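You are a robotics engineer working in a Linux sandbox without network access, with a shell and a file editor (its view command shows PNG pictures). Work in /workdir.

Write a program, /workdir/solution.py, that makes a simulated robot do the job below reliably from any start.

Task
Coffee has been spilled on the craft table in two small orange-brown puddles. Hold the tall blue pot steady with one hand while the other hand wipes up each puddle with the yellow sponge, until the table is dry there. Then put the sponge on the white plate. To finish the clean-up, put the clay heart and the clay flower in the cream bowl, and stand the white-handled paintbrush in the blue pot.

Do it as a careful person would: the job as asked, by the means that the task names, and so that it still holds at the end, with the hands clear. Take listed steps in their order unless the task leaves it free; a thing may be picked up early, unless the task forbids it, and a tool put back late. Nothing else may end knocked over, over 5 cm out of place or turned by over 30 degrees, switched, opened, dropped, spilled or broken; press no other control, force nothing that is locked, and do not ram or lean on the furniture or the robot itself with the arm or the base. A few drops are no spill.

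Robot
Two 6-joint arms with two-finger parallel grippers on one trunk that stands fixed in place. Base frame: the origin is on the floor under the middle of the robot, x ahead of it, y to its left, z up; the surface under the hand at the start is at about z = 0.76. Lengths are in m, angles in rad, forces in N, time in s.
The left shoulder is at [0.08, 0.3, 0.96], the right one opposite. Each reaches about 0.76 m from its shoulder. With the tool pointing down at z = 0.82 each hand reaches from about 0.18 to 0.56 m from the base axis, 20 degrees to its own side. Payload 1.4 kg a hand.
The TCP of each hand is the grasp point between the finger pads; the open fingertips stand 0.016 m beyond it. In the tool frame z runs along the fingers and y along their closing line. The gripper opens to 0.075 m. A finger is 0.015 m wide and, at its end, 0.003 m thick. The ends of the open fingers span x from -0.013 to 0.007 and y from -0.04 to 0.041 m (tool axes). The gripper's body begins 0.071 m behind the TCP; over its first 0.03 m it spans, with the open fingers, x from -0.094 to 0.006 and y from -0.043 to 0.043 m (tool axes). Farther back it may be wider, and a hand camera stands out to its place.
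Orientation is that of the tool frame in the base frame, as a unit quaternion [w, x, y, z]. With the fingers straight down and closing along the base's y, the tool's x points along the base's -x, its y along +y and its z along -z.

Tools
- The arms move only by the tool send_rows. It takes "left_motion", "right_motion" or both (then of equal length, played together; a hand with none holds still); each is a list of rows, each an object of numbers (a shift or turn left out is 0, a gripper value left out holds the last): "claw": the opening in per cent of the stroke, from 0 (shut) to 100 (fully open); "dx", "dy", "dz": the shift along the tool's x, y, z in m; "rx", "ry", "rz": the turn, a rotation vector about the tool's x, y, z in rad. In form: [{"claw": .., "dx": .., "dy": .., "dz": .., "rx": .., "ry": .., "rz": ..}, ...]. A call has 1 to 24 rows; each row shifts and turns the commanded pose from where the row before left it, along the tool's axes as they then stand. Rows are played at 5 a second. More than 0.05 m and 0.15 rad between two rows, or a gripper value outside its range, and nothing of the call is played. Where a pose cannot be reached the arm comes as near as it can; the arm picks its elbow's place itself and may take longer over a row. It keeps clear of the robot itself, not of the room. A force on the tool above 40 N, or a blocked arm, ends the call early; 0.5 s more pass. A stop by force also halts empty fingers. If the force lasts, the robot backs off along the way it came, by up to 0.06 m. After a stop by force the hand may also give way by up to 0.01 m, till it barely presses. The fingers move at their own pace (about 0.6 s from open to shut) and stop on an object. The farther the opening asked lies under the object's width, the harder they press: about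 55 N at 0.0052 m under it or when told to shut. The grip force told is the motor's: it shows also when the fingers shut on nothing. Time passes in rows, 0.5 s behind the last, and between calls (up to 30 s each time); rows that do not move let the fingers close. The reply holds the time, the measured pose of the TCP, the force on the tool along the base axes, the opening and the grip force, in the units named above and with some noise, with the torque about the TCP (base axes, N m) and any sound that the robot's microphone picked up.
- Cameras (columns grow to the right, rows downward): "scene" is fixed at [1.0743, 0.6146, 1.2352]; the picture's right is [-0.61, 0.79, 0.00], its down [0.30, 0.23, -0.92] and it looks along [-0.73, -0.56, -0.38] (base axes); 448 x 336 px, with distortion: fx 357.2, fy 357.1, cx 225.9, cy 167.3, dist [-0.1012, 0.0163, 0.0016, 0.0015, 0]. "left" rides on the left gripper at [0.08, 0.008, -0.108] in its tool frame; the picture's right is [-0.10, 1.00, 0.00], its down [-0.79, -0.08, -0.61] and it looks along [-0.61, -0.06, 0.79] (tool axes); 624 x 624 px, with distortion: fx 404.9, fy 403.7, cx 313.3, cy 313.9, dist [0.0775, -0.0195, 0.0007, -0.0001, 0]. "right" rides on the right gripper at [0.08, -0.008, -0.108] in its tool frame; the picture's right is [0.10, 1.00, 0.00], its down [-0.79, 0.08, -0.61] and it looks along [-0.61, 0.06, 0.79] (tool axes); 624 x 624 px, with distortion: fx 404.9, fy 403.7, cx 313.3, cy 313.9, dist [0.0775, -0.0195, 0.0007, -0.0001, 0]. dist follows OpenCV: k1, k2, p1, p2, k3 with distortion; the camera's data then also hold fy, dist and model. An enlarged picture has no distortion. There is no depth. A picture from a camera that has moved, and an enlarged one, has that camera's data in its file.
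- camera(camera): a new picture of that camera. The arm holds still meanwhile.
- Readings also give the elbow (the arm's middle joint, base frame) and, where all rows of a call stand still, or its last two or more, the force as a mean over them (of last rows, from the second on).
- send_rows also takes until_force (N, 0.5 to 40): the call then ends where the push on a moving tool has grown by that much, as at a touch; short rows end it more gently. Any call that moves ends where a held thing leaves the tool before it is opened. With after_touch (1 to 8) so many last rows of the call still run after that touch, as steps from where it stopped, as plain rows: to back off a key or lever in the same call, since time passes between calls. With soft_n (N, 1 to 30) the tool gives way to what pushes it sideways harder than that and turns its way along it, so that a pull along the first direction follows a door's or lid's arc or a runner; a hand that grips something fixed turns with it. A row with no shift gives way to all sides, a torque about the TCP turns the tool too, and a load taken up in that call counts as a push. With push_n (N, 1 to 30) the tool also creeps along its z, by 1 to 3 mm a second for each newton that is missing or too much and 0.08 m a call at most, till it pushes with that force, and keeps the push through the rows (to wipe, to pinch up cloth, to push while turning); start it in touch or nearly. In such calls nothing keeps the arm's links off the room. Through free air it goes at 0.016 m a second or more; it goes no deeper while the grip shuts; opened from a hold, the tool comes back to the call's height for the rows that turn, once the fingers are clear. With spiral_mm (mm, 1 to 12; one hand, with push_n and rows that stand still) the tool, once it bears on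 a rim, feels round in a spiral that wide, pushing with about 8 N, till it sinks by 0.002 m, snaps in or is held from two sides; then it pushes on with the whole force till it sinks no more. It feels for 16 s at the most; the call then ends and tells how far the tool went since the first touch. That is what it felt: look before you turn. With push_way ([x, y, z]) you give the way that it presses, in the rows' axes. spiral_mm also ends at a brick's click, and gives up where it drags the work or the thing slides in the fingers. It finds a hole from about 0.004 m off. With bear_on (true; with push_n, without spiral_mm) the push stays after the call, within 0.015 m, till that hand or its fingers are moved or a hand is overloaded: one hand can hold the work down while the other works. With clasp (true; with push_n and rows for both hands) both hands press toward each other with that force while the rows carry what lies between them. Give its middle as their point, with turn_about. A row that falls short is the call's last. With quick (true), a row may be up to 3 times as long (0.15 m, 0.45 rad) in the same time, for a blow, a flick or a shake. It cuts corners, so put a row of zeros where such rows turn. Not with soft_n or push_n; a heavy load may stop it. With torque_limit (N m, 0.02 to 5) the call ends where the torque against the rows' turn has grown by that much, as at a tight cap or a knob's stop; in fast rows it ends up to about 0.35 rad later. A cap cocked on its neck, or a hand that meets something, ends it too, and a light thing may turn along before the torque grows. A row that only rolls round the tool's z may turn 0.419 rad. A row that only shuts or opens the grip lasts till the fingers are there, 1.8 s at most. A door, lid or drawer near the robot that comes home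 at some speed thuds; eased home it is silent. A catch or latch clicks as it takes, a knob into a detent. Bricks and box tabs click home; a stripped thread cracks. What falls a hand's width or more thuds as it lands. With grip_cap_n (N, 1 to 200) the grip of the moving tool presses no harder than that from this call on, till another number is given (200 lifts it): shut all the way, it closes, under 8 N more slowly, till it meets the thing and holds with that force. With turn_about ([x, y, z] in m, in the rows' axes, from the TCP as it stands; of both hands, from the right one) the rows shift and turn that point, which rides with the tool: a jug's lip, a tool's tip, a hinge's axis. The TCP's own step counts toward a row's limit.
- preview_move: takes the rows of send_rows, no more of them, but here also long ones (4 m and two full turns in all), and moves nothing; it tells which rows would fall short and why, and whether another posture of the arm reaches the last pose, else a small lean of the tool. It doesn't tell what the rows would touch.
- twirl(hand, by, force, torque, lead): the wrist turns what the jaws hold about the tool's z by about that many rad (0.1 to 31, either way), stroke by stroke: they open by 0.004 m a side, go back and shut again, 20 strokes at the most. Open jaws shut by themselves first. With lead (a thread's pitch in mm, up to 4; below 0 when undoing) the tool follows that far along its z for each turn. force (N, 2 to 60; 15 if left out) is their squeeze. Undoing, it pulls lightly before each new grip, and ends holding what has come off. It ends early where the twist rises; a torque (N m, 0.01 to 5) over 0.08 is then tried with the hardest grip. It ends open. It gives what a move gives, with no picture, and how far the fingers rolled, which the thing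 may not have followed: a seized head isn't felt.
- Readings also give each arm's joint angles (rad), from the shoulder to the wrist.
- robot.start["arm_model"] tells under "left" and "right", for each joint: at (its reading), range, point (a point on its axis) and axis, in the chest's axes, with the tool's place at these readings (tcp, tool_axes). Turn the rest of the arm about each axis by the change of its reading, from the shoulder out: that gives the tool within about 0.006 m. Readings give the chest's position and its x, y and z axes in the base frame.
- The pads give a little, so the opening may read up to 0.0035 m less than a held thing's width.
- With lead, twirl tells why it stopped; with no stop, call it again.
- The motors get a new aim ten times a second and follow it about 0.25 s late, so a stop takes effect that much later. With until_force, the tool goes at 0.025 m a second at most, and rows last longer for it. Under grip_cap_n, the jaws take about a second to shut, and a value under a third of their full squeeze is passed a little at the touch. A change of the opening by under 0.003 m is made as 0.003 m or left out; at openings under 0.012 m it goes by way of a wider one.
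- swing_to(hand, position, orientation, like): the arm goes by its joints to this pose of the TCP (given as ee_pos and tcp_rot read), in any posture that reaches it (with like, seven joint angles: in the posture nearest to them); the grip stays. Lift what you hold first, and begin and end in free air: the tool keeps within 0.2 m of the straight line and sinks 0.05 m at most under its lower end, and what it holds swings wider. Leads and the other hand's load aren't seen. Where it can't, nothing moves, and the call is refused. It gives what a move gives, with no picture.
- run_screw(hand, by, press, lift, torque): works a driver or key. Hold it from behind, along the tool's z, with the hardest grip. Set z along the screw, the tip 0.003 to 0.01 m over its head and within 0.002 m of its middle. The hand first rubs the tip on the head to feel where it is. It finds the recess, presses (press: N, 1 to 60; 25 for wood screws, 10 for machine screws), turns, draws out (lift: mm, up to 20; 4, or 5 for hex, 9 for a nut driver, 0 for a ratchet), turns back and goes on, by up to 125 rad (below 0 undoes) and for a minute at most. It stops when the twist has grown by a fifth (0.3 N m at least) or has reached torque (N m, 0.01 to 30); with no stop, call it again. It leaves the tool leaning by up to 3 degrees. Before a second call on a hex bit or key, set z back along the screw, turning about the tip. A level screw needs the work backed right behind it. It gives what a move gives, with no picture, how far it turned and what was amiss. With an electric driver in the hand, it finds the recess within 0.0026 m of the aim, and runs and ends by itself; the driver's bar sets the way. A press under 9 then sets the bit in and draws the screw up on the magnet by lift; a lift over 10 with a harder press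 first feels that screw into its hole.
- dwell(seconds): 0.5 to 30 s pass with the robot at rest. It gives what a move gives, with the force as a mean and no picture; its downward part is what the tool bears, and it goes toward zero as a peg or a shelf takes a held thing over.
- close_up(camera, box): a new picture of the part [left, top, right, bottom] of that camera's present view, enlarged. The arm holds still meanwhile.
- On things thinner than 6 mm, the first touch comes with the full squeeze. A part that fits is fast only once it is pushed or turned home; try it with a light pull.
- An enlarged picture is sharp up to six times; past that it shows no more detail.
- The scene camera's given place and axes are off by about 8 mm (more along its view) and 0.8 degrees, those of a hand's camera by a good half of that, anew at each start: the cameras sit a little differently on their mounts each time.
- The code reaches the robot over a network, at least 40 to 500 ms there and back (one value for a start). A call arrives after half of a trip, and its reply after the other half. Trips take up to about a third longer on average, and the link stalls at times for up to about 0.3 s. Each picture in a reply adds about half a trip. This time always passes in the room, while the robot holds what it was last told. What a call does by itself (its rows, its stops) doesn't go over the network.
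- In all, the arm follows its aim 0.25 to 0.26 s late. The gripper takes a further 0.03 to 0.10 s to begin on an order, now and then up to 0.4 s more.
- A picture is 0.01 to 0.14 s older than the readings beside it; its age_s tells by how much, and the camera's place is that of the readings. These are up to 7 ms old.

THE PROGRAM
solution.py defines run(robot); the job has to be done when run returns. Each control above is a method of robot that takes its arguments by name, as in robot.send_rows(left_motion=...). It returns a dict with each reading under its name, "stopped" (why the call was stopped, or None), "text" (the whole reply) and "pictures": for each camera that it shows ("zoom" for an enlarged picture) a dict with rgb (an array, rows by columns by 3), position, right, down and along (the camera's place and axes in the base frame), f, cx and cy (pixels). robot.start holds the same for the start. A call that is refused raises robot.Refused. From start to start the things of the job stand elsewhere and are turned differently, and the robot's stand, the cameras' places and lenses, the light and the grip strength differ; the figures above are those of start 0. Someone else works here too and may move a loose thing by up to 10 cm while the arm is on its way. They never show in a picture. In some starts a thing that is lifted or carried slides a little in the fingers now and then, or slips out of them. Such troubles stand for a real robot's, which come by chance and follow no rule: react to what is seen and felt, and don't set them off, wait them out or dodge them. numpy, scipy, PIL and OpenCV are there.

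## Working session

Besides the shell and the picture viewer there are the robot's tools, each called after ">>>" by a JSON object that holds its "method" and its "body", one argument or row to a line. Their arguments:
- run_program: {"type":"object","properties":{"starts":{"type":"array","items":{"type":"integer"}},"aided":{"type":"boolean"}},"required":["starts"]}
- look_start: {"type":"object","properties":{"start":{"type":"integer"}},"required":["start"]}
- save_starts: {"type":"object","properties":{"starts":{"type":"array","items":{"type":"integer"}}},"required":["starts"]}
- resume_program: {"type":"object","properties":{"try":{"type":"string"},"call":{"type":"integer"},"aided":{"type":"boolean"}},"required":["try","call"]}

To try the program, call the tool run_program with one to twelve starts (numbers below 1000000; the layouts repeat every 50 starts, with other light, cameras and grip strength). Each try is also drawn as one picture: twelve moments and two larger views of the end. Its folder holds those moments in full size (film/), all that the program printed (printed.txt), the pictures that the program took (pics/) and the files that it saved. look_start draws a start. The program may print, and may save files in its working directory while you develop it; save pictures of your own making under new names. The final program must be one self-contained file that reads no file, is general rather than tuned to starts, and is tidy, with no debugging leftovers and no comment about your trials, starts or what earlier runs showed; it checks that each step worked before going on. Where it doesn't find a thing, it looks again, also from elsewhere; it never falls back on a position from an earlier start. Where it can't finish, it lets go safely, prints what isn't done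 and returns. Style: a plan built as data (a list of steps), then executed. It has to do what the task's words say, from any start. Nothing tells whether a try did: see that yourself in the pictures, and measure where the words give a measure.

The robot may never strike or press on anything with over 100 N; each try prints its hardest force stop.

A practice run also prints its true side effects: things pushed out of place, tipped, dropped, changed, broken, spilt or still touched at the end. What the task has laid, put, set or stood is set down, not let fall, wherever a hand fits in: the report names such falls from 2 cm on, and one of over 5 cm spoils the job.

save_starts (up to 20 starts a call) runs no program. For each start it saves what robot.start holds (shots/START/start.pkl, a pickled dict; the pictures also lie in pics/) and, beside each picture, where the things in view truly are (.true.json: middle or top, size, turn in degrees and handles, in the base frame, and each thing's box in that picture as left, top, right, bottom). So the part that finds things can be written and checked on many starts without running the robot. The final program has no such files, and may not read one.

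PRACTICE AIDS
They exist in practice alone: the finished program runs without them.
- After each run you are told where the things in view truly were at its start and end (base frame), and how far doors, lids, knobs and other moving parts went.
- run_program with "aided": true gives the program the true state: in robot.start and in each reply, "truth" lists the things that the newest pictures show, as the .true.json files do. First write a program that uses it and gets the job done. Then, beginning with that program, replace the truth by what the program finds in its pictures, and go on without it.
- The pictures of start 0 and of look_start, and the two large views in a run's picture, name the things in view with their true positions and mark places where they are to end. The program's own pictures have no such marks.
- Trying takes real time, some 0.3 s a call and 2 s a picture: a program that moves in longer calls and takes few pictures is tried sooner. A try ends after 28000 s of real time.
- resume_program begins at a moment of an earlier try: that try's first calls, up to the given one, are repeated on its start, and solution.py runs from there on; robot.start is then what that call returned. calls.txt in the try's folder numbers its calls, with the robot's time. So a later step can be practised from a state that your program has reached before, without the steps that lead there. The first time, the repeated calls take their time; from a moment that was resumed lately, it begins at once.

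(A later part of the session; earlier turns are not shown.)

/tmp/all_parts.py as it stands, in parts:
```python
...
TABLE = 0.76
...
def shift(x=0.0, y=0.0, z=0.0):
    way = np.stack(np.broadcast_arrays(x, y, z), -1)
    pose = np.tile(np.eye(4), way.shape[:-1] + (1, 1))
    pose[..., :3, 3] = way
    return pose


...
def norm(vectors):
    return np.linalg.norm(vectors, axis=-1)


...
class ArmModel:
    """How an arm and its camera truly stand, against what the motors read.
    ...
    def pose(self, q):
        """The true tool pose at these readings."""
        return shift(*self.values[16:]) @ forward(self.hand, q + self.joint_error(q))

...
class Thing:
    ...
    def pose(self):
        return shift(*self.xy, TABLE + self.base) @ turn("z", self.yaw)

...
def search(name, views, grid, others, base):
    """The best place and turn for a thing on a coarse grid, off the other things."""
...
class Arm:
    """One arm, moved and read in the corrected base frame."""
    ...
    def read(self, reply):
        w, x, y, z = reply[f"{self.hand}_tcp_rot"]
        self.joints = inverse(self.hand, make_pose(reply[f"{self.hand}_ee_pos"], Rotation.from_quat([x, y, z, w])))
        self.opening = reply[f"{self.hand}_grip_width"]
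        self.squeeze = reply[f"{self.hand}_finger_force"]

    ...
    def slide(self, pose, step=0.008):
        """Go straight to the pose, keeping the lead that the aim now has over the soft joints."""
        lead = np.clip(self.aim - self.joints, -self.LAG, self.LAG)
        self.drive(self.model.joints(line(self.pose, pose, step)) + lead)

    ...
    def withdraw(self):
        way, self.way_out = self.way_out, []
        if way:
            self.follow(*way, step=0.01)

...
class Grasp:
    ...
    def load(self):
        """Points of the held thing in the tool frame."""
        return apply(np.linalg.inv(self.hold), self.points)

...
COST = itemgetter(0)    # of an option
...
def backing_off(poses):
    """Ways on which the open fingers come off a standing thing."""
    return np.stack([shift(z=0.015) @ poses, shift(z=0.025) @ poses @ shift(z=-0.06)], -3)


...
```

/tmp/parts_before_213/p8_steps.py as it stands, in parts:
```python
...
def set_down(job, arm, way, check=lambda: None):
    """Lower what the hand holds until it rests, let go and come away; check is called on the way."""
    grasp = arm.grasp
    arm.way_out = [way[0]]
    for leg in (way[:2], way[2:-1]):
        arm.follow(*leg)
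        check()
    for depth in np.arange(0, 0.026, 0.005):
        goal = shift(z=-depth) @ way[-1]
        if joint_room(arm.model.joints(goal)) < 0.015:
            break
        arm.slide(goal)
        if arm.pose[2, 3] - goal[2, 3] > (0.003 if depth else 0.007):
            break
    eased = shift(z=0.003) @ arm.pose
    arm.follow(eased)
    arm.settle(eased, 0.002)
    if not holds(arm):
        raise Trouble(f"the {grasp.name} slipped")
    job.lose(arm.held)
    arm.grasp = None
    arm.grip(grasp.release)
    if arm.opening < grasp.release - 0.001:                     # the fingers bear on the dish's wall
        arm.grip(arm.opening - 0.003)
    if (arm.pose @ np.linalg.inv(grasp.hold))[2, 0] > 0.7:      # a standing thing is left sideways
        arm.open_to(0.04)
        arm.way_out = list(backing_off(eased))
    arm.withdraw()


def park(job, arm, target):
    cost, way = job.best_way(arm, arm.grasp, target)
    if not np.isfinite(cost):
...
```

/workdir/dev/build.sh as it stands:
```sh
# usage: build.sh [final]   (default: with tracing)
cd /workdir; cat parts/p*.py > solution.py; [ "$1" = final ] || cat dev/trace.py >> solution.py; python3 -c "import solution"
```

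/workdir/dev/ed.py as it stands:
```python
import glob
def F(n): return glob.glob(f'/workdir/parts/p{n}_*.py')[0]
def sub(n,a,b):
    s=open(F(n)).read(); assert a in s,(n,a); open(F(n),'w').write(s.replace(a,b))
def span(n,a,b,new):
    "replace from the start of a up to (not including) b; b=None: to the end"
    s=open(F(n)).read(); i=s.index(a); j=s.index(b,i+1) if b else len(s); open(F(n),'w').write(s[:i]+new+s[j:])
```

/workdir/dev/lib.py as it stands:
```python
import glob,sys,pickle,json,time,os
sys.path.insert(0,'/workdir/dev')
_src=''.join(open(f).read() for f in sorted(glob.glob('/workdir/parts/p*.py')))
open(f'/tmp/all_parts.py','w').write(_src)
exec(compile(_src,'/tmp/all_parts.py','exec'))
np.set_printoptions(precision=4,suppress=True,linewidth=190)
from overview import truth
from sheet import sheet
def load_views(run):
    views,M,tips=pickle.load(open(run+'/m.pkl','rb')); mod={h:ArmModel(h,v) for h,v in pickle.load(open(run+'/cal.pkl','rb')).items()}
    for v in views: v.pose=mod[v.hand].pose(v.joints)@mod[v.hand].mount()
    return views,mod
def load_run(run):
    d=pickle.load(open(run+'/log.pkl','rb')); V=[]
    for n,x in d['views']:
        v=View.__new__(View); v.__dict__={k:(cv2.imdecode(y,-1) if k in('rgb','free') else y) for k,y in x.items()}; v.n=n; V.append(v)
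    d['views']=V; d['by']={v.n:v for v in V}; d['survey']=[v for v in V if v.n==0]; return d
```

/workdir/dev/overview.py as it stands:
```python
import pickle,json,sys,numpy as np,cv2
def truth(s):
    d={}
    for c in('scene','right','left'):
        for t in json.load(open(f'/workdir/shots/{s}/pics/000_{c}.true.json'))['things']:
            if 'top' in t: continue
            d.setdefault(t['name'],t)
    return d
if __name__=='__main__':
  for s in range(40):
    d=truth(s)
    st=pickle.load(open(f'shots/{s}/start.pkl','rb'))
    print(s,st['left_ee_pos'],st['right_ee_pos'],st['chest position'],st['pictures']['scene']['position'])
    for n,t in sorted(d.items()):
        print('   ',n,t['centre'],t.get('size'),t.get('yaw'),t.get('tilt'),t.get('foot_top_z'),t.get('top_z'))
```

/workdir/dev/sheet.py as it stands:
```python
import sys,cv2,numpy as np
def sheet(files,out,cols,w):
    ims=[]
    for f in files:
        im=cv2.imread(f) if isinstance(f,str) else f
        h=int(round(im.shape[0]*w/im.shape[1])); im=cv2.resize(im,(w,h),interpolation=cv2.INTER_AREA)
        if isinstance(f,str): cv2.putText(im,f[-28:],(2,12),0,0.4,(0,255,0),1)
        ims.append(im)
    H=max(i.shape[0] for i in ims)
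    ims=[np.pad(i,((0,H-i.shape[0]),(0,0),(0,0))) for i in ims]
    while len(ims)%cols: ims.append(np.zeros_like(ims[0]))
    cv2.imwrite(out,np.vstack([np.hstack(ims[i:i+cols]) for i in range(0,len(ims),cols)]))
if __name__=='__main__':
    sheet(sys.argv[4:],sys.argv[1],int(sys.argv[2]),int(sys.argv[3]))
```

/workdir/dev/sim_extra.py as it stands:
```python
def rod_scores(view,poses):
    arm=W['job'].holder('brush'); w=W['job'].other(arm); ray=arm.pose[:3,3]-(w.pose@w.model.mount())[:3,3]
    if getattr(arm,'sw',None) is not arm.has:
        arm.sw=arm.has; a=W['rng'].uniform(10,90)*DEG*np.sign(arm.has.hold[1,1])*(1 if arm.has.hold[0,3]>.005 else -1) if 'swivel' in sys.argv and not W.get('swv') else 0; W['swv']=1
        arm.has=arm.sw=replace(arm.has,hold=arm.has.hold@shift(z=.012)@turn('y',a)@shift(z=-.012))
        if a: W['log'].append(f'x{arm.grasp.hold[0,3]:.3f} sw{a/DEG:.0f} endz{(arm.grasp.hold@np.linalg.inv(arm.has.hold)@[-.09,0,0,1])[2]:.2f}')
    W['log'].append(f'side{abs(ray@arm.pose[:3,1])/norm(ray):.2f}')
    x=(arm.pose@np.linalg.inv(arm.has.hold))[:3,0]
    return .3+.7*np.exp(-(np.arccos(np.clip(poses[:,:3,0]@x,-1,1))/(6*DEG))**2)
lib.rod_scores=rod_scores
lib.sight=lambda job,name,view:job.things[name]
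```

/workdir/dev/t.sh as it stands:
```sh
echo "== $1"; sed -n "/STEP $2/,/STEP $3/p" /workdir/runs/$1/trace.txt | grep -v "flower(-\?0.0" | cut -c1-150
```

>>> {"method": "run_program", "body": {
  "starts": [265,272,273,274,275,276,277,278,279,280,281,288],
  "aided": true
}}

```text
start 265: the program ran to its end; ended at 441 s after 196 calls; force stops 0; side effects: none; picture: runs/038_start265/film.png
truly, at the start (base frame, m): brush pot middle [0.477, -0.147, 0.808], turned -130.0 degrees; sponge middle [0.547, 0.09, 0.776]; side plate middle [0.481, 0.259, 0.77], turned -4.0 degrees; clay heart middle [0.69, -0.275, 0.766], turned 180.0 degrees; cereal bowl middle [0.455, -0.416, 0.794], turned -88.0 degrees; clay flower middle [0.647, -0.116, 0.777], turned -3.0 degrees; flat paintbrush middle [0.476, -0.244, 0.764], turned 15.0 degrees; brush pot top [0.477, -0.147, 0.764], turned -130.0 degrees
truly, at the end (base frame, m): brush pot middle [0.479, -0.148, 0.808], turned -132.0 degrees; sponge middle [0.483, 0.259, 0.782]; side plate middle [0.481, 0.259, 0.77], turned -4.0 degrees; cereal bowl middle [0.455, -0.416, 0.794], turned -88.0 degrees; clay flower middle [0.456, -0.411, 0.798], turned 62.0 degrees; flat paintbrush middle [0.492, -0.132, 0.845], turned 59.0 degrees; brush pot top [0.479, -0.148, 0.764], turned -132.0 degrees
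truly, parts that move: left table drawer slides from 0 (shut) to 330 (open) mm: 0 at the start, 0 to 0 on the way, 0 at the end; right table drawer slides from 0 (shut) to 330 (open) mm: 0 at the start, 0 to 0 on the way, 0 at the end; silver bottle flip lid turns from 0 (shut) to 150 (open) degrees: -0 at the start, -0 to -0 on the way, -0 at the end; raw sienna bottle flip lid turns from 0 (shut) to 150 (open) degrees: 0 at the start, 0 to 0 on the way, 0 at the end; snow white bottle flip lid turns from 0 (shut) to 150 (open) degrees: -0 at the start, -0 to -0 on the way, -0 at the end
stand the paintbrush in the pot: the brush has swivelled in the fingers
All done.
cpu 52 MB 401

start 272: the program ran to its end; ended at 558 s after 202 calls; force stops 0; side effects: none; picture: runs/038_start272/film.png
truly, at the start (base frame, m): brush pot middle [0.55, -0.171, 0.808], turned 103.0 degrees; sponge middle [0.553, 0.081, 0.776]; side plate middle [0.497, 0.314, 0.77], turned 82.0 degrees; clay heart middle [0.69, -0.275, 0.766], turned 180.0 degrees; cereal bowl middle [0.621, -0.415, 0.794], turned 16.0 degrees; clay flower middle [0.678, -0.139, 0.777], turned -139.0 degrees; flat paintbrush middle [0.475, -0.289, 0.764], turned -97.0 degrees; brush pot top [0.55, -0.171, 0.764], turned 103.0 degrees
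truly, at the end (base frame, m): brush pot middle [0.556, -0.164, 0.808], turned 93.0 degrees; sponge middle [0.504, 0.314, 0.782]; side plate middle [0.497, 0.314, 0.77], turned 82.0 degrees; cereal bowl middle [0.621, -0.415, 0.794], turned 16.0 degrees; clay flower middle [0.621, -0.412, 0.798], turned -135.0 degrees; flat paintbrush middle [0.57, -0.149, 0.845], turned 56.0 degrees; brush pot top [0.556, -0.164, 0.764], turned 93.0 degrees
truly, parts that move: left table drawer slides from 0 (shut) to 330 (open) mm: 0 at the start, 0 to 0 on the way, 0 at the end; right table drawer slides from 0 (shut) to 330 (open) mm: 0 at the start, 0 to 0 on the way, 0 at the end; silver bottle flip lid turns from 0 (shut) to 150 (open) degrees: -0 at the start, -0 to -0 on the way, -0 at the end; raw sienna bottle flip lid turns from 0 (shut) to 150 (open) degrees: 0 at the start, 0 to 0 on the way, 0 at the end; snow white bottle flip lid turns from 0 (shut) to 150 (open) degrees: -0 at the start, -0 to -0 on the way, -0 at the end
All done.
cpu 56 MB 374

start 273: the program ran to its end; ended at 399 s after 191 calls; force stops 0; side effects: none; picture: runs/038_start273/film.png
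truly, at the start (base frame, m): brush pot middle [0.39, -0.065, 0.808], turned 100.0 degrees; sponge middle [0.499, 0.13, 0.776]; side plate middle [0.457, 0.394, 0.77], turned 85.0 degrees; clay heart middle [0.64, -0.225, 0.766], turned 180.0 degrees; cereal bowl middle [0.53, -0.367, 0.794], turned -91.0 degrees; clay flower middle [0.619, -0.053, 0.777], turned 125.0 degrees; flat paintbrush middle [0.378, -0.245, 0.764], turned -113.0 degrees; brush pot top [0.39, -0.065, 0.764], turned 100.0 degrees
truly, at the end (base frame, m): brush pot middle [0.39, -0.066, 0.808], turned 100.0 degrees; sponge middle [0.464, 0.396, 0.782]; side plate middle [0.457, 0.394, 0.77], turned 85.0 degrees; clay heart middle [0.53, -0.37, 0.774], turned -179.0 degrees; cereal bowl middle [0.529, -0.37, 0.794], turned -89.0 degrees; clay flower middle [0.532, -0.371, 0.798], turned 70.0 degrees; flat paintbrush middle [0.372, -0.054, 0.845], turned 144.0 degrees; brush pot top [0.39, -0.066, 0.764], turned 100.0 degrees; right table drawer middle [0.579, -0.34, 0.653], slid to 0.0 (shut 0.0, open 0.33)
truly, parts that move: left table drawer slides from 0 (shut) to 330 (open) mm: 0 at the start, 0 to 0 on the way, 0 at the end; right table drawer slides from 0 (shut) to 330 (open) mm: 0 at the start, 0 to 0 on the way, 0 at the end; silver bottle flip lid turns from 0 (shut) to 150 (open) degrees: -0 at the start, -0 to -0 on the way, -0 at the end; raw sienna bottle flip lid turns from 0 (shut) to 150 (open) degrees: 0 at the start, 0 to 0 on the way, 0 at the end; snow white bottle flip lid turns from 0 (shut) to 150 (open) degrees: -0 at the start, -0 to -0 on the way, -0 at the end
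All done.
cpu 51 MB 390

start 274: the program ran to its end; ended at 376 s after 178 calls; force stops 0; side effects: none; picture: runs/038_start274/film.png
truly, at the start (base frame, m): brush pot middle [0.44, -0.2, 0.808], turned 38.0 degrees; sponge middle [0.562, 0.099, 0.776]; side plate middle [0.544, 0.325, 0.77], turned -123.0 degrees; clay heart middle [0.69, -0.275, 0.766], turned 180.0 degrees; cereal bowl middle [0.546, -0.396, 0.794], turned -91.0 degrees; clay flower middle [0.59, -0.19, 0.777], turned -62.0 degrees; flat paintbrush middle [0.537, -0.268, 0.764], turned 180.0 degrees; brush pot top [0.44, -0.2, 0.764], turned 38.0 degrees
truly, at the end (base frame, m): brush pot middle [0.444, -0.197, 0.808], turned 32.0 degrees; sponge middle [0.545, 0.325, 0.782]; side plate middle [0.544, 0.325, 0.77], turned -123.0 degrees; cereal bowl middle [0.546, -0.396, 0.794], turned -91.0 degrees; clay flower middle [0.546, -0.394, 0.798], turned -130.0 degrees; flat paintbrush middle [0.428, -0.218, 0.853], turned -135.0 degrees; brush pot top [0.444, -0.197, 0.764], turned 32.0 degrees
truly, parts that move: left table drawer slides from 0 (shut) to 330 (open) mm: 0 at the start, 0 to 0 on the way, 0 at the end; right table drawer slides from 0 (shut) to 330 (open) mm: 0 at the start, 0 to 0 on the way, 0 at the end; silver bottle flip lid turns from 0 (shut) to 150 (open) degrees: -0 at the start, -0 to -0 on the way, -0 at the end; raw sienna bottle flip lid turns from 0 (shut) to 150 (open) degrees: 0 at the start, 0 to 0 on the way, 0 at the end
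All done.
cpu 48 MB 398

start 275: the program ran to its end; ended at 398 s after 184 calls; force stops 0; side effects: none; picture: runs/038_start275/film.png
truly, at the start (base frame, m): brush pot middle [0.455, -0.055, 0.808], turned 101.0 degrees; sponge middle [0.501, 0.195, 0.776]; side plate middle [0.465, 0.426, 0.77], turned -39.0 degrees; clay heart middle [0.64, -0.175, 0.766], turned 180.0 degrees; cereal bowl middle [0.48, -0.301, 0.794], turned -6.0 degrees; clay flower middle [0.606, -0.04, 0.777], turned -140.0 degrees; flat paintbrush middle [0.422, -0.172, 0.764], turned 180.0 degrees; brush pot top [0.455, -0.055, 0.764], turned 101.0 degrees; fine paintbrush middle [0.48, -0.683, 0.764], turned -89.0 degrees; wide paintbrush middle [0.52, -0.683, 0.764], turned -89.0 degrees; red paint dish middle [0.6, -0.58, 0.773], turned 180.0 degrees
truly, at the end (base frame, m): brush pot middle [0.455, -0.057, 0.808], turned 98.0 degrees; sponge middle [0.47, 0.428, 0.782]; side plate middle [0.465, 0.426, 0.77], turned -39.0 degrees; clay heart middle [0.48, -0.302, 0.774], turned 180.0 degrees; cereal bowl middle [0.48, -0.301, 0.794], turned -6.0 degrees; clay flower middle [0.485, -0.304, 0.798], turned 161.0 degrees; flat paintbrush middle [0.437, -0.046, 0.845], turned 153.0 degrees; brush pot top [0.455, -0.057, 0.764], turned 98.0 degrees; red paint dish middle [0.6, -0.58, 0.773], turned 180.0 degrees; right table drawer middle [0.579, -0.29, 0.653], slid to 0.0 (shut 0.0, open 0.33); fine paintbrush middle [0.48, -0.683, 0.764], turned -89.0 degrees
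truly, parts that move: left table drawer slides from 0 (shut) to 330 (open) mm: 0 at the start, 0 to 0 on the way, 0 at the end; right table drawer slides from 0 (shut) to 330 (open) mm: 0 at the start, 0 to 0 on the way, 0 at the end; silver bottle flip lid turns from 0 (shut) to 150 (open) degrees: -0 at the start, -0 to -0 on the way, -0 at the end; raw sienna bottle flip lid turns from 0 (shut) to 150 (open) degrees: 0 at the start, 0 to 0 on the way, 0 at the end; snow white bottle flip lid turns from 0 (shut) to 150 (open) degrees: -0 at the start, -0 to -0 on the way, -0 at the end
All done.
cpu 51 MB 374

start 276: the program ran to its end; ended at 384 s after 184 calls; force stops 0; side effects: none; picture: runs/038_start276/film.png
truly, at the start (base frame, m): brush pot middle [0.481, -0.293, 0.808], turned 32.0 degrees; sponge middle [0.436, 0.142, 0.776]; side plate middle [0.507, 0.379, 0.77], turned -81.0 degrees; clay heart middle [0.572, -0.231, 0.766], turned 93.0 degrees; cereal bowl middle [0.498, -0.433, 0.794], turned 89.0 degrees; clay flower middle [0.581, -0.13, 0.777], turned 180.0 degrees; flat paintbrush middle [0.512, -0.1, 0.764], turned -93.0 degrees; brush pot top [0.481, -0.293, 0.764], turned 32.0 degrees; fine paintbrush middle [0.43, -0.733, 0.764], turned -89.0 degrees; red paint dish middle [0.55, -0.63, 0.773], turned 180.0 degrees; wide paintbrush middle [0.47, -0.733, 0.764], turned -89.0 degrees
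truly, at the end (base frame, m): brush pot middle [0.481, -0.292, 0.808], turned 33.0 degrees; sponge middle [0.511, 0.379, 0.782]; side plate middle [0.507, 0.379, 0.77], turned -81.0 degrees; clay heart middle [0.502, -0.437, 0.774], turned 46.0 degrees; cereal bowl middle [0.498, -0.433, 0.794], turned 89.0 degrees; clay flower middle [0.5, -0.434, 0.798], turned 128.0 degrees; flat paintbrush middle [0.502, -0.294, 0.845], turned 2.0 degrees; brush pot top [0.481, -0.292, 0.764], turned 33.0 degrees; right table drawer middle [0.529, -0.34, 0.653], slid to 0.0 (shut 0.0, open 0.33); red paint dish middle [0.55, -0.63, 0.773], turned 180.0 degrees; fine paintbrush middle [0.43, -0.733, 0.764], turned -89.0 degrees
truly, parts that move: left table drawer slides from 0 (shut) to 330 (open) mm: 0 at the start, 0 to 0 on the way, 0 at the end; right table drawer slides from 0 (shut) to 330 (open) mm: 0 at the start, 0 to 0 on the way, 0 at the end; silver bottle flip lid turns from 0 (shut) to 150 (open) degrees: -0 at the start, -0 to -0 on the way, -0 at the end; raw sienna bottle flip lid turns from 0 (shut) to 150 (open) degrees: 0 at the start, 0 to 0 on the way, 0 at the end; snow white bottle flip lid turns from 0 (shut) to 150 (open) degrees: -0 at the start, -0 to -0 on the way, -0 at the end; stone taupe bottle flip lid turns from 0 (shut) to 150 (open) degrees: -0 at the start, -0 to -0 on the way, -0 at the end
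All done.
cpu 50 MB 373

start 277: the program ran to its end; ended at 407 s after 185 calls; force stops 0; side effects: none; picture: runs/038_start277/film.png
truly, at the start (base frame, m): brush pot middle [0.472, -0.178, 0.808], turned -155.0 degrees; sponge middle [0.497, 0.09, 0.776]; side plate middle [0.534, 0.326, 0.77], turned -92.0 degrees; clay heart middle [0.64, -0.275, 0.766], turned 180.0 degrees; cereal bowl middle [0.498, -0.508, 0.794], turned -30.0 degrees; clay flower middle [0.609, -0.148, 0.777], turned 56.0 degrees; flat paintbrush middle [0.487, -0.268, 0.764], turned -180.0 degrees; brush pot top [0.472, -0.178, 0.764], turned -155.0 degrees
truly, at the end (base frame, m): brush pot middle [0.473, -0.179, 0.808], turned -155.0 degrees; sponge middle [0.536, 0.326, 0.782]; side plate middle [0.534, 0.326, 0.77], turned -92.0 degrees; cereal bowl middle [0.498, -0.508, 0.794], turned -30.0 degrees; clay flower middle [0.5, -0.51, 0.798], turned 61.0 degrees; flat paintbrush middle [0.454, -0.169, 0.845], turned 150.0 degrees; brush pot top [0.473, -0.179, 0.764], turned -155.0 degrees; right table drawer middle [0.579, -0.39, 0.653], slid to 0.0 (shut 0.0, open 0.33)
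truly, parts that move: left table drawer slides from 0 (shut) to 330 (open) mm: 0 at the start, 0 to 0 on the way, 0 at the end; right table drawer slides from 0 (shut) to 330 (open) mm: 0 at the start, 0 to 0 on the way, 0 at the end; silver bottle flip lid turns from 0 (shut) to 150 (open) degrees: -0 at the start, -0 to -0 on the way, -0 at the end; raw sienna bottle flip lid turns from 0 (shut) to 150 (open) degrees: 0 at the start, 0 to 0 on the way, 0 at the end; snow white bottle flip lid turns from 0 (shut) to 150 (open) degrees: -0 at the start, -0 to -0 on the way, -0 at the end
All done.
cpu 50 MB 390

start 278: the program ran to its end; ended at 485 s after 217 calls; force stops 0; side effects: none; picture: runs/038_start278/film.png
truly, at the start (base frame, m): brush pot middle [0.534, -0.178, 0.808], turned 159.0 degrees; sponge middle [0.513, 0.094, 0.776]; side plate middle [0.547, 0.363, 0.77], turned 114.0 degrees; clay heart middle [0.596, -0.322, 0.766], turned -152.0 degrees; cereal bowl middle [0.571, -0.454, 0.794], turned 174.0 degrees; clay flower middle [0.631, -0.18, 0.777], turned 180.0 degrees; flat paintbrush middle [0.404, -0.286, 0.764], turned 70.0 degrees; brush pot top [0.534, -0.178, 0.764], turned 159.0 degrees
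truly, at the end (base frame, m): brush pot middle [0.508, -0.181, 0.808], turned 162.0 degrees; sponge middle [0.568, 0.363, 0.783]; side plate middle [0.547, 0.363, 0.77], turned 114.0 degrees; cereal bowl middle [0.571, -0.454, 0.794], turned 174.0 degrees; clay flower middle [0.573, -0.456, 0.798], turned 135.0 degrees; flat paintbrush middle [0.52, -0.163, 0.845], turned 53.0 degrees; brush pot top [0.508, -0.181, 0.764], turned 162.0 degrees; right table drawer middle [0.579, -0.39, 0.653], slid to 0.0 (shut 0.0, open 0.33)
truly, parts that move: left table drawer slides from 0 (shut) to 330 (open) mm: 0 at the start, 0 to 0 on the way, 0 at the end; right table drawer slides from 0 (shut) to 330 (open) mm: 0 at the start, 0 to 0 on the way, 0 at the end; silver bottle flip lid turns from 0 (shut) to 150 (open) degrees: -0 at the start, -0 to -0 on the way, -0 at the end; raw sienna bottle flip lid turns from 0 (shut) to 150 (open) degrees: 0 at the start, 0 to 0 on the way, 0 at the end; snow white bottle flip lid turns from 0 (shut) to 150 (open) degrees: -0 at the start, -0 to -0 on the way, -0 at the end
stand the paintbrush in the pot: the fingers did not get round the brush
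All done.
cpu 61 MB 385

start 279: the program ran to its end; ended at 432 s after 191 calls; force stops 0; side effects: none; picture: runs/038_start279/film.png
truly, at the start (base frame, m): brush pot middle [0.446, -0.121, 0.808], turned 97.0 degrees; sponge middle [0.548, 0.14, 0.776]; side plate middle [0.615, 0.417, 0.77], turned 65.0 degrees; clay heart middle [0.69, -0.225, 0.766], turned 180.0 degrees; cereal bowl middle [0.518, -0.381, 0.794], turned -162.0 degrees; clay flower middle [0.634, -0.131, 0.777], turned 56.0 degrees; flat paintbrush middle [0.542, -0.141, 0.764], turned 81.0 degrees; brush pot top [0.446, -0.121, 0.764], turned 97.0 degrees
truly, at the end (base frame, m): brush pot middle [0.476, -0.18, 0.808], turned 85.0 degrees; sponge middle [0.621, 0.418, 0.782]; side plate middle [0.615, 0.417, 0.77], turned 65.0 degrees; cereal bowl middle [0.518, -0.381, 0.794], turned -162.0 degrees; clay flower middle [0.519, -0.383, 0.798], turned 48.0 degrees; flat paintbrush middle [0.485, -0.199, 0.845], turned -51.0 degrees; brush pot top [0.476, -0.18, 0.764], turned 85.0 degrees
truly, parts that move: left table drawer slides from 0 (shut) to 330 (open) mm: 0 at the start, 0 to 0 on the way, 0 at the end; right table drawer slides from 0 (shut) to 330 (open) mm: 0 at the start, 0 to 0 on the way, 0 at the end; silver bottle flip lid turns from 0 (shut) to 150 (open) degrees: -0 at the start, -0 to -0 on the way, -0 at the end; raw sienna bottle flip lid turns from 0 (shut) to 150 (open) degrees: 0 at the start, 0 to 0 on the way, 0 at the end; snow white bottle flip lid turns from 0 (shut) to 150 (open) degrees: -0 at the start, -0 to -0 on the way, -0 at the end
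stand the paintbrush in the pot: the pot is not seen where it was
All done.
cpu 48 MB 379

start 280: the program ran to its end; ended at 458 s after 202 calls; force stops 0; side effects: none; picture: runs/038_start280/film.png
truly, at the start (base frame, m): brush pot middle [0.536, -0.139, 0.808], turned 83.0 degrees; sponge middle [0.488, 0.092, 0.776]; side plate middle [0.565, 0.341, 0.77], turned -66.0 degrees; clay heart middle [0.625, -0.318, 0.766], turned 76.0 degrees; cereal bowl middle [0.518, -0.472, 0.794], turned 137.0 degrees; clay flower middle [0.631, -0.18, 0.777], turned 180.0 degrees; flat paintbrush middle [0.418, -0.257, 0.764], turned -1.0 degrees; brush pot top [0.536, -0.139, 0.764], turned 83.0 degrees
truly, at the end (base frame, m): brush pot middle [0.537, -0.139, 0.808], turned 83.0 degrees; sponge middle [0.571, 0.342, 0.782]; side plate middle [0.565, 0.341, 0.77], turned -66.0 degrees; clay heart middle [0.52, -0.478, 0.774], turned 45.0 degrees; cereal bowl middle [0.518, -0.472, 0.794], turned 137.0 degrees; clay flower middle [0.52, -0.475, 0.798], turned 133.0 degrees; flat paintbrush middle [0.548, -0.121, 0.845], turned 59.0 degrees; brush pot top [0.537, -0.139, 0.764], turned 83.0 degrees; right table drawer middle [0.579, -0.39, 0.653], slid to 0.0 (shut 0.0, open 0.33)
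truly, parts that move: left table drawer slides from 0 (shut) to 330 (open) mm: 0 at the start, 0 to 0 on the way, 0 at the end; right table drawer slides from 0 (shut) to 330 (open) mm: 0 at the start, 0 to 0 on the way, 0 at the end; silver bottle flip lid turns from 0 (shut) to 150 (open) degrees: -0 at the start, -0 to -0 on the way, -0 at the end; raw sienna bottle flip lid turns from 0 (shut) to 150 (open) degrees: 0 at the start, 0 to 0 on the way, 0 at the end; snow white bottle flip lid turns from 0 (shut) to 150 (open) degrees: -0 at the start, -0 to -0 on the way, -0 at the end
All done.
cpu 64 MB 371

start 281: the program ran to its end; ended at 438 s after 192 calls; force stops 0; side effects: none; picture: runs/038_start281/film.png
truly, at the start (base frame, m): brush pot middle [0.518, -0.048, 0.808], turned -81.0 degrees; sponge middle [0.544, 0.201, 0.776]; side plate middle [0.514, 0.471, 0.77], turned -42.0 degrees; clay heart middle [0.69, -0.175, 0.766], turned 180.0 degrees; cereal bowl middle [0.512, -0.366, 0.794], turned -127.0 degrees; clay flower middle [0.641, -0.057, 0.777], turned 176.0 degrees; flat paintbrush middle [0.546, -0.155, 0.764], turned -170.0 degrees; brush pot top [0.518, -0.048, 0.764], turned -81.0 degrees
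truly, at the end (base frame, m): brush pot middle [0.52, -0.045, 0.808], turned -85.0 degrees; sponge middle [0.514, 0.471, 0.782]; side plate middle [0.514, 0.471, 0.77], turned -42.0 degrees; clay heart middle [0.512, -0.363, 0.774], turned -123.0 degrees; cereal bowl middle [0.512, -0.366, 0.794], turned -127.0 degrees; clay flower middle [0.516, -0.364, 0.798], turned 134.0 degrees; flat paintbrush middle [0.514, -0.025, 0.845], turned 102.0 degrees; brush pot top [0.52, -0.045, 0.764], turned -85.0 degrees
truly, parts that move: left table drawer slides from 0 (shut) to 330 (open) mm: 0 at the start, 0 to 0 on the way, 0 at the end; right table drawer slides from 0 (shut) to 330 (open) mm: 0 at the start, 0 to 0 on the way, 0 at the end; silver bottle flip lid turns from 0 (shut) to 150 (open) degrees: -0 at the start, -0 to -0 on the way, -0 at the end; raw sienna bottle flip lid turns from 0 (shut) to 150 (open) degrees: 0 at the start, 0 to 0 on the way, 0 at the end; snow white bottle flip lid turns from 0 (shut) to 150 (open) degrees: -0 at the start, -0 to -0 on the way, -0 at the end
All done.
cpu 49 MB 372

start 288: the program ran to its end; ended at 544 s after 217 calls; force stops 0; side effects: none; picture: runs/038_start288/film.png
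truly, at the start (base frame, m): brush pot middle [0.563, -0.092, 0.808], turned 180.0 degrees; sponge middle [0.534, 0.138, 0.776]; side plate middle [0.554, 0.414, 0.77], turned -147.0 degrees; clay heart middle [0.69, -0.225, 0.766], turned 180.0 degrees; cereal bowl middle [0.595, -0.422, 0.794], turned 102.0 degrees; clay flower middle [0.658, -0.133, 0.777], turned -13.0 degrees; flat paintbrush middle [0.603, -0.299, 0.764], turned 1.0 degrees; brush pot top [0.563, -0.092, 0.764], turned 180.0 degrees
truly, at the end (base frame, m): brush pot middle [0.561, -0.091, 0.808], turned -177.0 degrees; sponge middle [0.56, 0.415, 0.782]; side plate middle [0.554, 0.414, 0.77], turned -147.0 degrees; cereal bowl middle [0.595, -0.422, 0.794], turned 102.0 degrees; clay flower middle [0.599, -0.423, 0.798], turned -48.0 degrees; flat paintbrush middle [0.571, -0.073, 0.845], turned 61.0 degrees; brush pot top [0.561, -0.091, 0.764], turned -177.0 degrees
truly, parts that move: left table drawer slides from 0 (shut) to 330 (open) mm: 0 at the start, 0 to 0 on the way, 0 at the end; right table drawer slides from 0 (shut) to 330 (open) mm: 0 at the start, 0 to 0 on the way, 0 at the end; silver bottle flip lid turns from 0 (shut) to 150 (open) degrees: -0 at the start, -0 to -0 on the way, -0 at the end; raw sienna bottle flip lid turns from 0 (shut) to 150 (open) degrees: 0 at the start, 0 to 0 on the way, 0 at the end; snow white bottle flip lid turns from 0 (shut) to 150 (open) degrees: -0 at the start, -0 to -0 on the way, -0 at the end
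All done.
cpu 53 MB 387
```

```bash
cd /workdir; python dev/t_foot.py 038 | head -1; sh dev/t.sh 038_start278 "put the sponge" "put the clay heart"; sh dev/t.sh 038_start274 "stand the" "take the hands" | tail -14; python - <<'EOF'
import pickle
d=pickle.load(open('runs/038_start274/log.pkl','rb'))
for n in range(166,178):
    name,kw,rep=d['log'][n-1]
    print(n,name,rep.get('right_grip_width'),[(t['centre'],t['yaw'],t['foot_top_z']) for t in rep.get('truth') or [] if isinstance(t,dict) and t['name'] in('flat paintbrush',)])
d=pickle.load(open('runs/038_start278/log.pkl','rb'))
for n in range(84,102):
    name,kw,rep=d['log'][n-1]
    print(n,name,rep.get('left_grip_width'),[(t['centre']) for t in rep.get('truth') or [] if isinstance(t,dict) and t['name'] in('sponge',)])
EOF
```

```text
12 [ 5.8075  8.71   11.1345]
== 038_start278
[76] STEP put the sponge on the plate
[79]    inhand sponge [-0. -2.  3.] tilt None 19 w 0.0456 at [0.562 0.245 0.899]
[81]    see plate(0.549,0.368,0) s0.70 v0.24
[81]    see plate(0.551,0.350,0) s0.64 v0.23
[83]    see plate(0.549,0.367,0) s0.65 v0.22
[83]    see plate(0.617,0.386,0) s0.67 v0.22
[85]    see plate(0.552,0.365,0) s0.62 v0.21
[85]    see plate(0.552,0.343,0) s0.49 v0.23
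[86]      slide miss [ 0.4  0.5 -0. ]
[87]      slide miss [1.  0.1 2.8]
[88]      slide miss [ 1.7 -0.6  5.5]
[91]    TRUTH moved sponge [0.55  0.361 0.782] [0.552 0.361 0.79 ] None None
[92]    TRUTH moved sponge [0.552 0.361 0.79 ] [0.568 0.363 0.783] None None
[93]    see plate(0.548,0.361,0) s0.76 v0.80
[93]    see plate(0.518,0.331,0) s0.37 v0.82
[93]    see sponge(0.568,0.364,129) s1.06 v0.99
[93] STEP put the clay heart in the bowl
[157]    inhand brush [-0.  0.  3.] tilt 1 0 w 0.0061 at [ 0.516 -0.271  0.839]
[159]    inhand brush [-5. -4.  1.] tilt 88 86 w 0.0061 at [ 0.435 -0.188  0.969]
[162]    rod 1.0 -2 1.0
[162]    see pot(0.450,-0.204,0) s1.09 v1.00
[164]    see pot(0.450,-0.204,0) s1.02 v1.00
[166]    see pot(0.450,-0.204,0) s0.99 v1.00
[167]      slide miss [-1.6  0.1  4.8]
[168]      slide miss [-1.3 -0.1  8.7]
[170]      slide miss [-1.4 -0.3 -0.3]
[172]    TRUTH moved brush [ 0.437 -0.195  0.856] [ 0.43  -0.194  0.855] 166.0 90
[173]    TRUTH moved brush [ 0.43  -0.194  0.855] [ 0.428 -0.218  0.853] -135.0 106
[175]    see pot(0.444,-0.200,0) s1.04 v1.00
[175]    brush score True
[175] STEP take the hands clear
166 camera None [([0.443, -0.194, 0.893], 146.0, [0.8, 0.986])]
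167 send_rows 0.0061 [([0.441, -0.196, 0.857], 159.0, [0.764, 0.949])]
168 send_rows 0.0061 [([0.442, -0.197, 0.856], 168.0, [0.764, 0.949])]
169 send_rows 0.0061 [([0.44, -0.196, 0.857], 168.0, [0.764, 0.95])]
170 send_rows 0.0061 [([0.44, -0.196, 0.857], 167.0, [0.765, 0.95])]
171 send_rows 0.017 [([0.437, -0.195, 0.856], 166.0, [0.764, 0.949])]
172 send_rows 0.0401 [([0.43, -0.194, 0.855], 166.0, [0.764, 0.947])]
173 send_rows 0.0401 [([0.428, -0.218, 0.853], -135.0, [0.763, 0.943])]
174 send_rows 0.0401 [([0.428, -0.218, 0.853], -135.0, [0.763, 0.943])]
175 camera None [([0.428, -0.218, 0.853], -135.0, [0.763, 0.943])]
176 send_rows 0.0401 [([0.428, -0.218, 0.853], -135.0, [0.763, 0.943])]
177 send_rows 0.0401 [([0.428, -0.218, 0.853], -135.0, [0.763, 0.943])]
84 send_rows 0.0456 [[0.549, 0.362, 0.802]]
85 camera None [[0.549, 0.362, 0.801]]
86 send_rows 0.0456 [[0.549, 0.361, 0.784]]
87 send_rows 0.0456 [[0.549, 0.361, 0.783]]
88 send_rows 0.0456 [[0.55, 0.361, 0.783]]
89 send_rows 0.0456 [[0.55, 0.361, 0.783]]
90 send_rows 0.0745 [[0.55, 0.361, 0.782]]
91 send_rows 0.0745 [[0.552, 0.361, 0.79]]
92 send_rows 0.0745 [[0.568, 0.363, 0.783]]
93 camera None [[0.568, 0.363, 0.783]]
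94 send_rows 0.0745 [[0.568, 0.363, 0.783]]
95 send_rows 0.0745 [[0.568, 0.363, 0.783]]
96 send_rows 0.0745 [[0.568, 0.363, 0.783]]
97 send_rows 0.0745 [[0.568, 0.363, 0.783]]
98 camera None [[0.568, 0.363, 0.783]]
99 send_rows 0.0745 [[0.568, 0.363, 0.783]]
100 send_rows 0.0745 [[0.568, 0.363, 0.783]]
101 camera None [[0.568, 0.363, 0.783]]
```

```bash
cd /workdir && cat > dev/t_rel.py <<'EOF'
import sys; sys.path.insert(0,'dev')
from lib import *
import re
R=[]
for run in sorted(glob.glob('runs/0*')):
    if run[5:8]<sys.argv[1] or not os.path.exists(run+'/log.pkl'): continue
    d=pickle.load(open(run+'/log.pkl','rb')); tr=open(run+'/trace.txt').read()
    m=re.search(r'\[(\d+)\] STEP put the sponge',tr)
    if not m: continue
    h='left'; a=Arm.__new__(Arm); a.hand=h; a.model=ArmModel(h,d['cal'][h])
    N=next((n for n,(name,kw,rep) in enumerate(d['log'],1) if n>int(m[1]) and 'claw' in kw.get('left_motion',[{}])[0]),None)
    P=[];S=[]
    for n in range(N-1,N+3):
        rep=d['log'][n-1][2]; s=[t['centre'] for t in rep.get('truth') or [] if isinstance(t,dict) and t['name']=='sponge']
        if 'left_ee_pos' not in rep or not s: break
        a.read(rep); P.append(a.pose@shift(z=.016)); S.append(np.array(s[0]))
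    else:
        y=P[0][:3,1]
        R.append((norm(S[2]-S[1])*1e3+norm(S[3]-S[2])*1e3,run[5:],'lat',round((P[2]-P[1])[:3,3]@y*1e3,1),'tip',[round((p[2,3]-TABLE)*1e3) for p in P[:3]],'bank',round(np.degrees(y[2]),1),'moves',[((q-p)*1e3).round().tolist() for p,q in zip(S,S[1:])]))
R.sort(key=COST); print(len(R),np.percentile([r[0] for r in R],[50,90,100]),'lat',np.percentile([r[3] for r in R],[0,10,50,90,100]),'tip',np.percentile([r[5][2] for r in R],[0,10,50,90,100]))
for r in R[-8:]: print(*r[1:])
EOF
python dev/t_rel.py 027; grep -n "HOLLOWS =" -A4 parts/p4_room.py
```

```text
120 [  0.       0.1    325.2826] lat [-6.2  -4.41 -1.55 -0.1   1.4 ] tip [45. 48. 52. 54. 95.]
028_start160 lat -5.3 tip [20, 21, 49] bank 0.1 moves [[0.0, 0.0, -1.0], [-1.0, -1.0, 0.0], [0.0, 0.0, 0.0]]
027_start150 lat -4.6 tip [19, 19, 52] bank 0.0 moves [[0.0, 0.0, 0.0], [-2.0, -1.0, 0.0], [0.0, 0.0, 0.0]]
029_start174 lat -4.3 tip [21, 21, 49] bank 0.4 moves [[0.0, 0.0, 0.0], [-2.0, -1.0, 0.0], [0.0, 0.0, 0.0]]
037_start264 lat -4.5 tip [19, 19, 49] bank -0.3 moves [[0.0, 0.0, -1.0], [-2.0, -1.0, 0.0], [0.0, 0.0, 0.0]]
037_start268 lat -3.6 tip [19, 19, 48] bank -0.0 moves [[0.0, 0.0, -1.0], [-2.0, -1.0, 0.0], [0.0, 0.0, 0.0]]
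034_start223 lat -1.6 tip [16, 16, 55] bank 0.1 moves [[1.0, 9.0, 1.0], [0.0, -8.0, -1.0], [0.0, 0.0, 0.0]]
038_start278 lat -5.8 tip [23, 23, 49] bank 0.1 moves [[0.0, 0.0, -1.0], [2.0, 0.0, 8.0], [16.0, 2.0, -7.0]]
033_start216 lat -0.2 tip [13, 13, 95] bank -0.0 moves [[0.0, -1.0, 0.0], [-31.0, 1.0, 79.0], [139.0, 194.0, -29.0]]
8:HOLLOWS = {"pot": ((0, 0.004), (0.029, 0.004), (0.031, 0.095)),    # inner walls as (radius, height)
9-           "bowl": ((0, 0.008), (0.034, 0.008), (0.053, 0.022), (0.065, 0.043), (0.071, 0.068)),
10-           "plate": ((0, 0.009), (0.06, 0.009), (0.1, 0.02))}
11-
12-
```

```bash
cd /workdir && python - <<'EOF'
import sys; sys.path.insert(0,'dev')
from ed import *
if 'for rise in' not in open(F(8)).read():
    sub(8,'''        arm.way_out = list(backing_off(eased))
    arm.withdraw()
''','''        arm.way_out = list(backing_off(eased))
    else:
        for rise in (0.008, 0.032):                             # the second leg makes up for the first one's drift
            arm.slide(shift(z=rise) @ eased)
    arm.withdraw()
''')
EOF
sh dev/build.sh; sed -n '/^def set_down/,/^def park/p' parts/p8_steps.py; export OMP_NUM_THREADS=1 OPENBLAS_NUM_THREADS=1; (timeout 500 python dev/sim.py 303 30 > /tmp/s3.txt 2>&1 &); timeout 500 python dev/sim.py 304 30 moved > /tmp/s4.txt 2>&1; sleep 5; for f in /tmp/s3.txt /tmp/s4.txt; do echo $f $(grep -c " ok " $f) $(wc -l < $f) $(awk '{s+=$4} END {print s/NR}' $f); grep -v " ok " $f | cut -c1-250; grep "{" $f | cut -c1-250; done
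```

```text
def set_down(job, arm, way, check=lambda: None):
    """Lower what the hand holds until it rests, let go and come away; check is called on the way."""
    grasp = arm.grasp
    arm.way_out = [way[0]]
    for leg in (way[:2], way[2:-1]):
        arm.follow(*leg)
        check()
    for depth in np.arange(0, 0.026, 0.005):
        goal = shift(z=-depth) @ way[-1]
        if joint_room(arm.model.joints(goal)) < 0.015:
            break
        arm.slide(goal)
        if arm.pose[2, 3] - goal[2, 3] > (0.003 if depth else 0.007):
            break
    eased = shift(z=0.003) @ arm.pose
    arm.follow(eased)
    arm.settle(eased, 0.002)
    if not holds(arm):
        raise Trouble(f"the {grasp.name} slipped")
    job.lose(arm.held)
    arm.grasp = None
    arm.grip(grasp.release)
    if arm.opening < grasp.release - 0.001:                     # the fingers bear on the dish's wall
        arm.grip(arm.opening - 0.003)
    if (arm.pose @ np.linalg.inv(grasp.hold))[2, 0] > 0.7:      # a standing thing is left sideways
        arm.open_to(0.04)
        arm.way_out = list(backing_off(eased))
    else:
        for rise in (0.008, 0.032):                             # the second leg makes up for the first one's drift
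            arm.slide(shift(z=rise) @ eased)
    arm.withdraw()


def park(job, arm, target):
/tmp/s3.txt 30 30 184.1
/tmp/s4.txt 30 30 190.4
```

```bash
cd /workdir && ls && sh dev/build.sh && wc -l solution.py && cat dev/build.sh && cat dev/t_rel.py
```

```text
dev
out
parts
pics
runs
shots
solution.py
start0
1975 solution.py
# usage: build.sh [final]   (default: with tracing)
cd /workdir; cat parts/p*.py > solution.py; [ "$1" = final ] || cat dev/trace.py >> solution.py; python3 -c "import solution"
import sys; sys.path.insert(0,'dev')
from lib import *
import re
R=[]
for run in sorted(glob.glob('runs/0*')):
    if run[5:8]<sys.argv[1] or not os.path.exists(run+'/log.pkl'): continue
    d=pickle.load(open(run+'/log.pkl','rb')); tr=open(run+'/trace.txt').read()
    m=re.search(r'\[(\d+)\] STEP put the sponge',tr)
    if not m: continue
    h='left'; a=Arm.__new__(Arm); a.hand=h; a.model=ArmModel(h,d['cal'][h])
    N=next((n for n,(name,kw,rep) in enumerate(d['log'],1) if n>int(m[1]) and 'claw' in kw.get('left_motion',[{}])[0]),None)
    P=[];S=[]
    for n in range(N-1,N+3):
        rep=d['log'][n-1][2]; s=[t['centre'] for t in rep.get('truth') or [] if isinstance(t,dict) and t['name']=='sponge']
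        if 'left_ee_pos' not in rep or not s: break
        a.read(rep); P.append(a.pose@shift(z=.016)); S.append(np.array(s[0]))
    else:
        y=P[0][:3,1]
        R.append((norm(S[2]-S[1])*1e3+norm(S[3]-S[2])*1e3,run[5:],'lat',round((P[2]-P[1])[:3,3]@y*1e3,1),'tip',[round((p[2,3]-TABLE)*1e3) for p in P[:3]],'bank',round(np.degrees(y[2]),1),'moves',[((q-p)*1e3).round().tolist() for p,q in zip(S,S[1:])]))
R.sort(key=COST); print(len(R),np.percentile([r[0] for r in R],[50,90,100]),'lat',np.percentile([r[3] for r in R],[0,10,50,90,100]),'tip',np.percentile([r[5][2] for r in R],[0,10,50,90,100]))
for r in R[-8:]: print(*r[1:])
```

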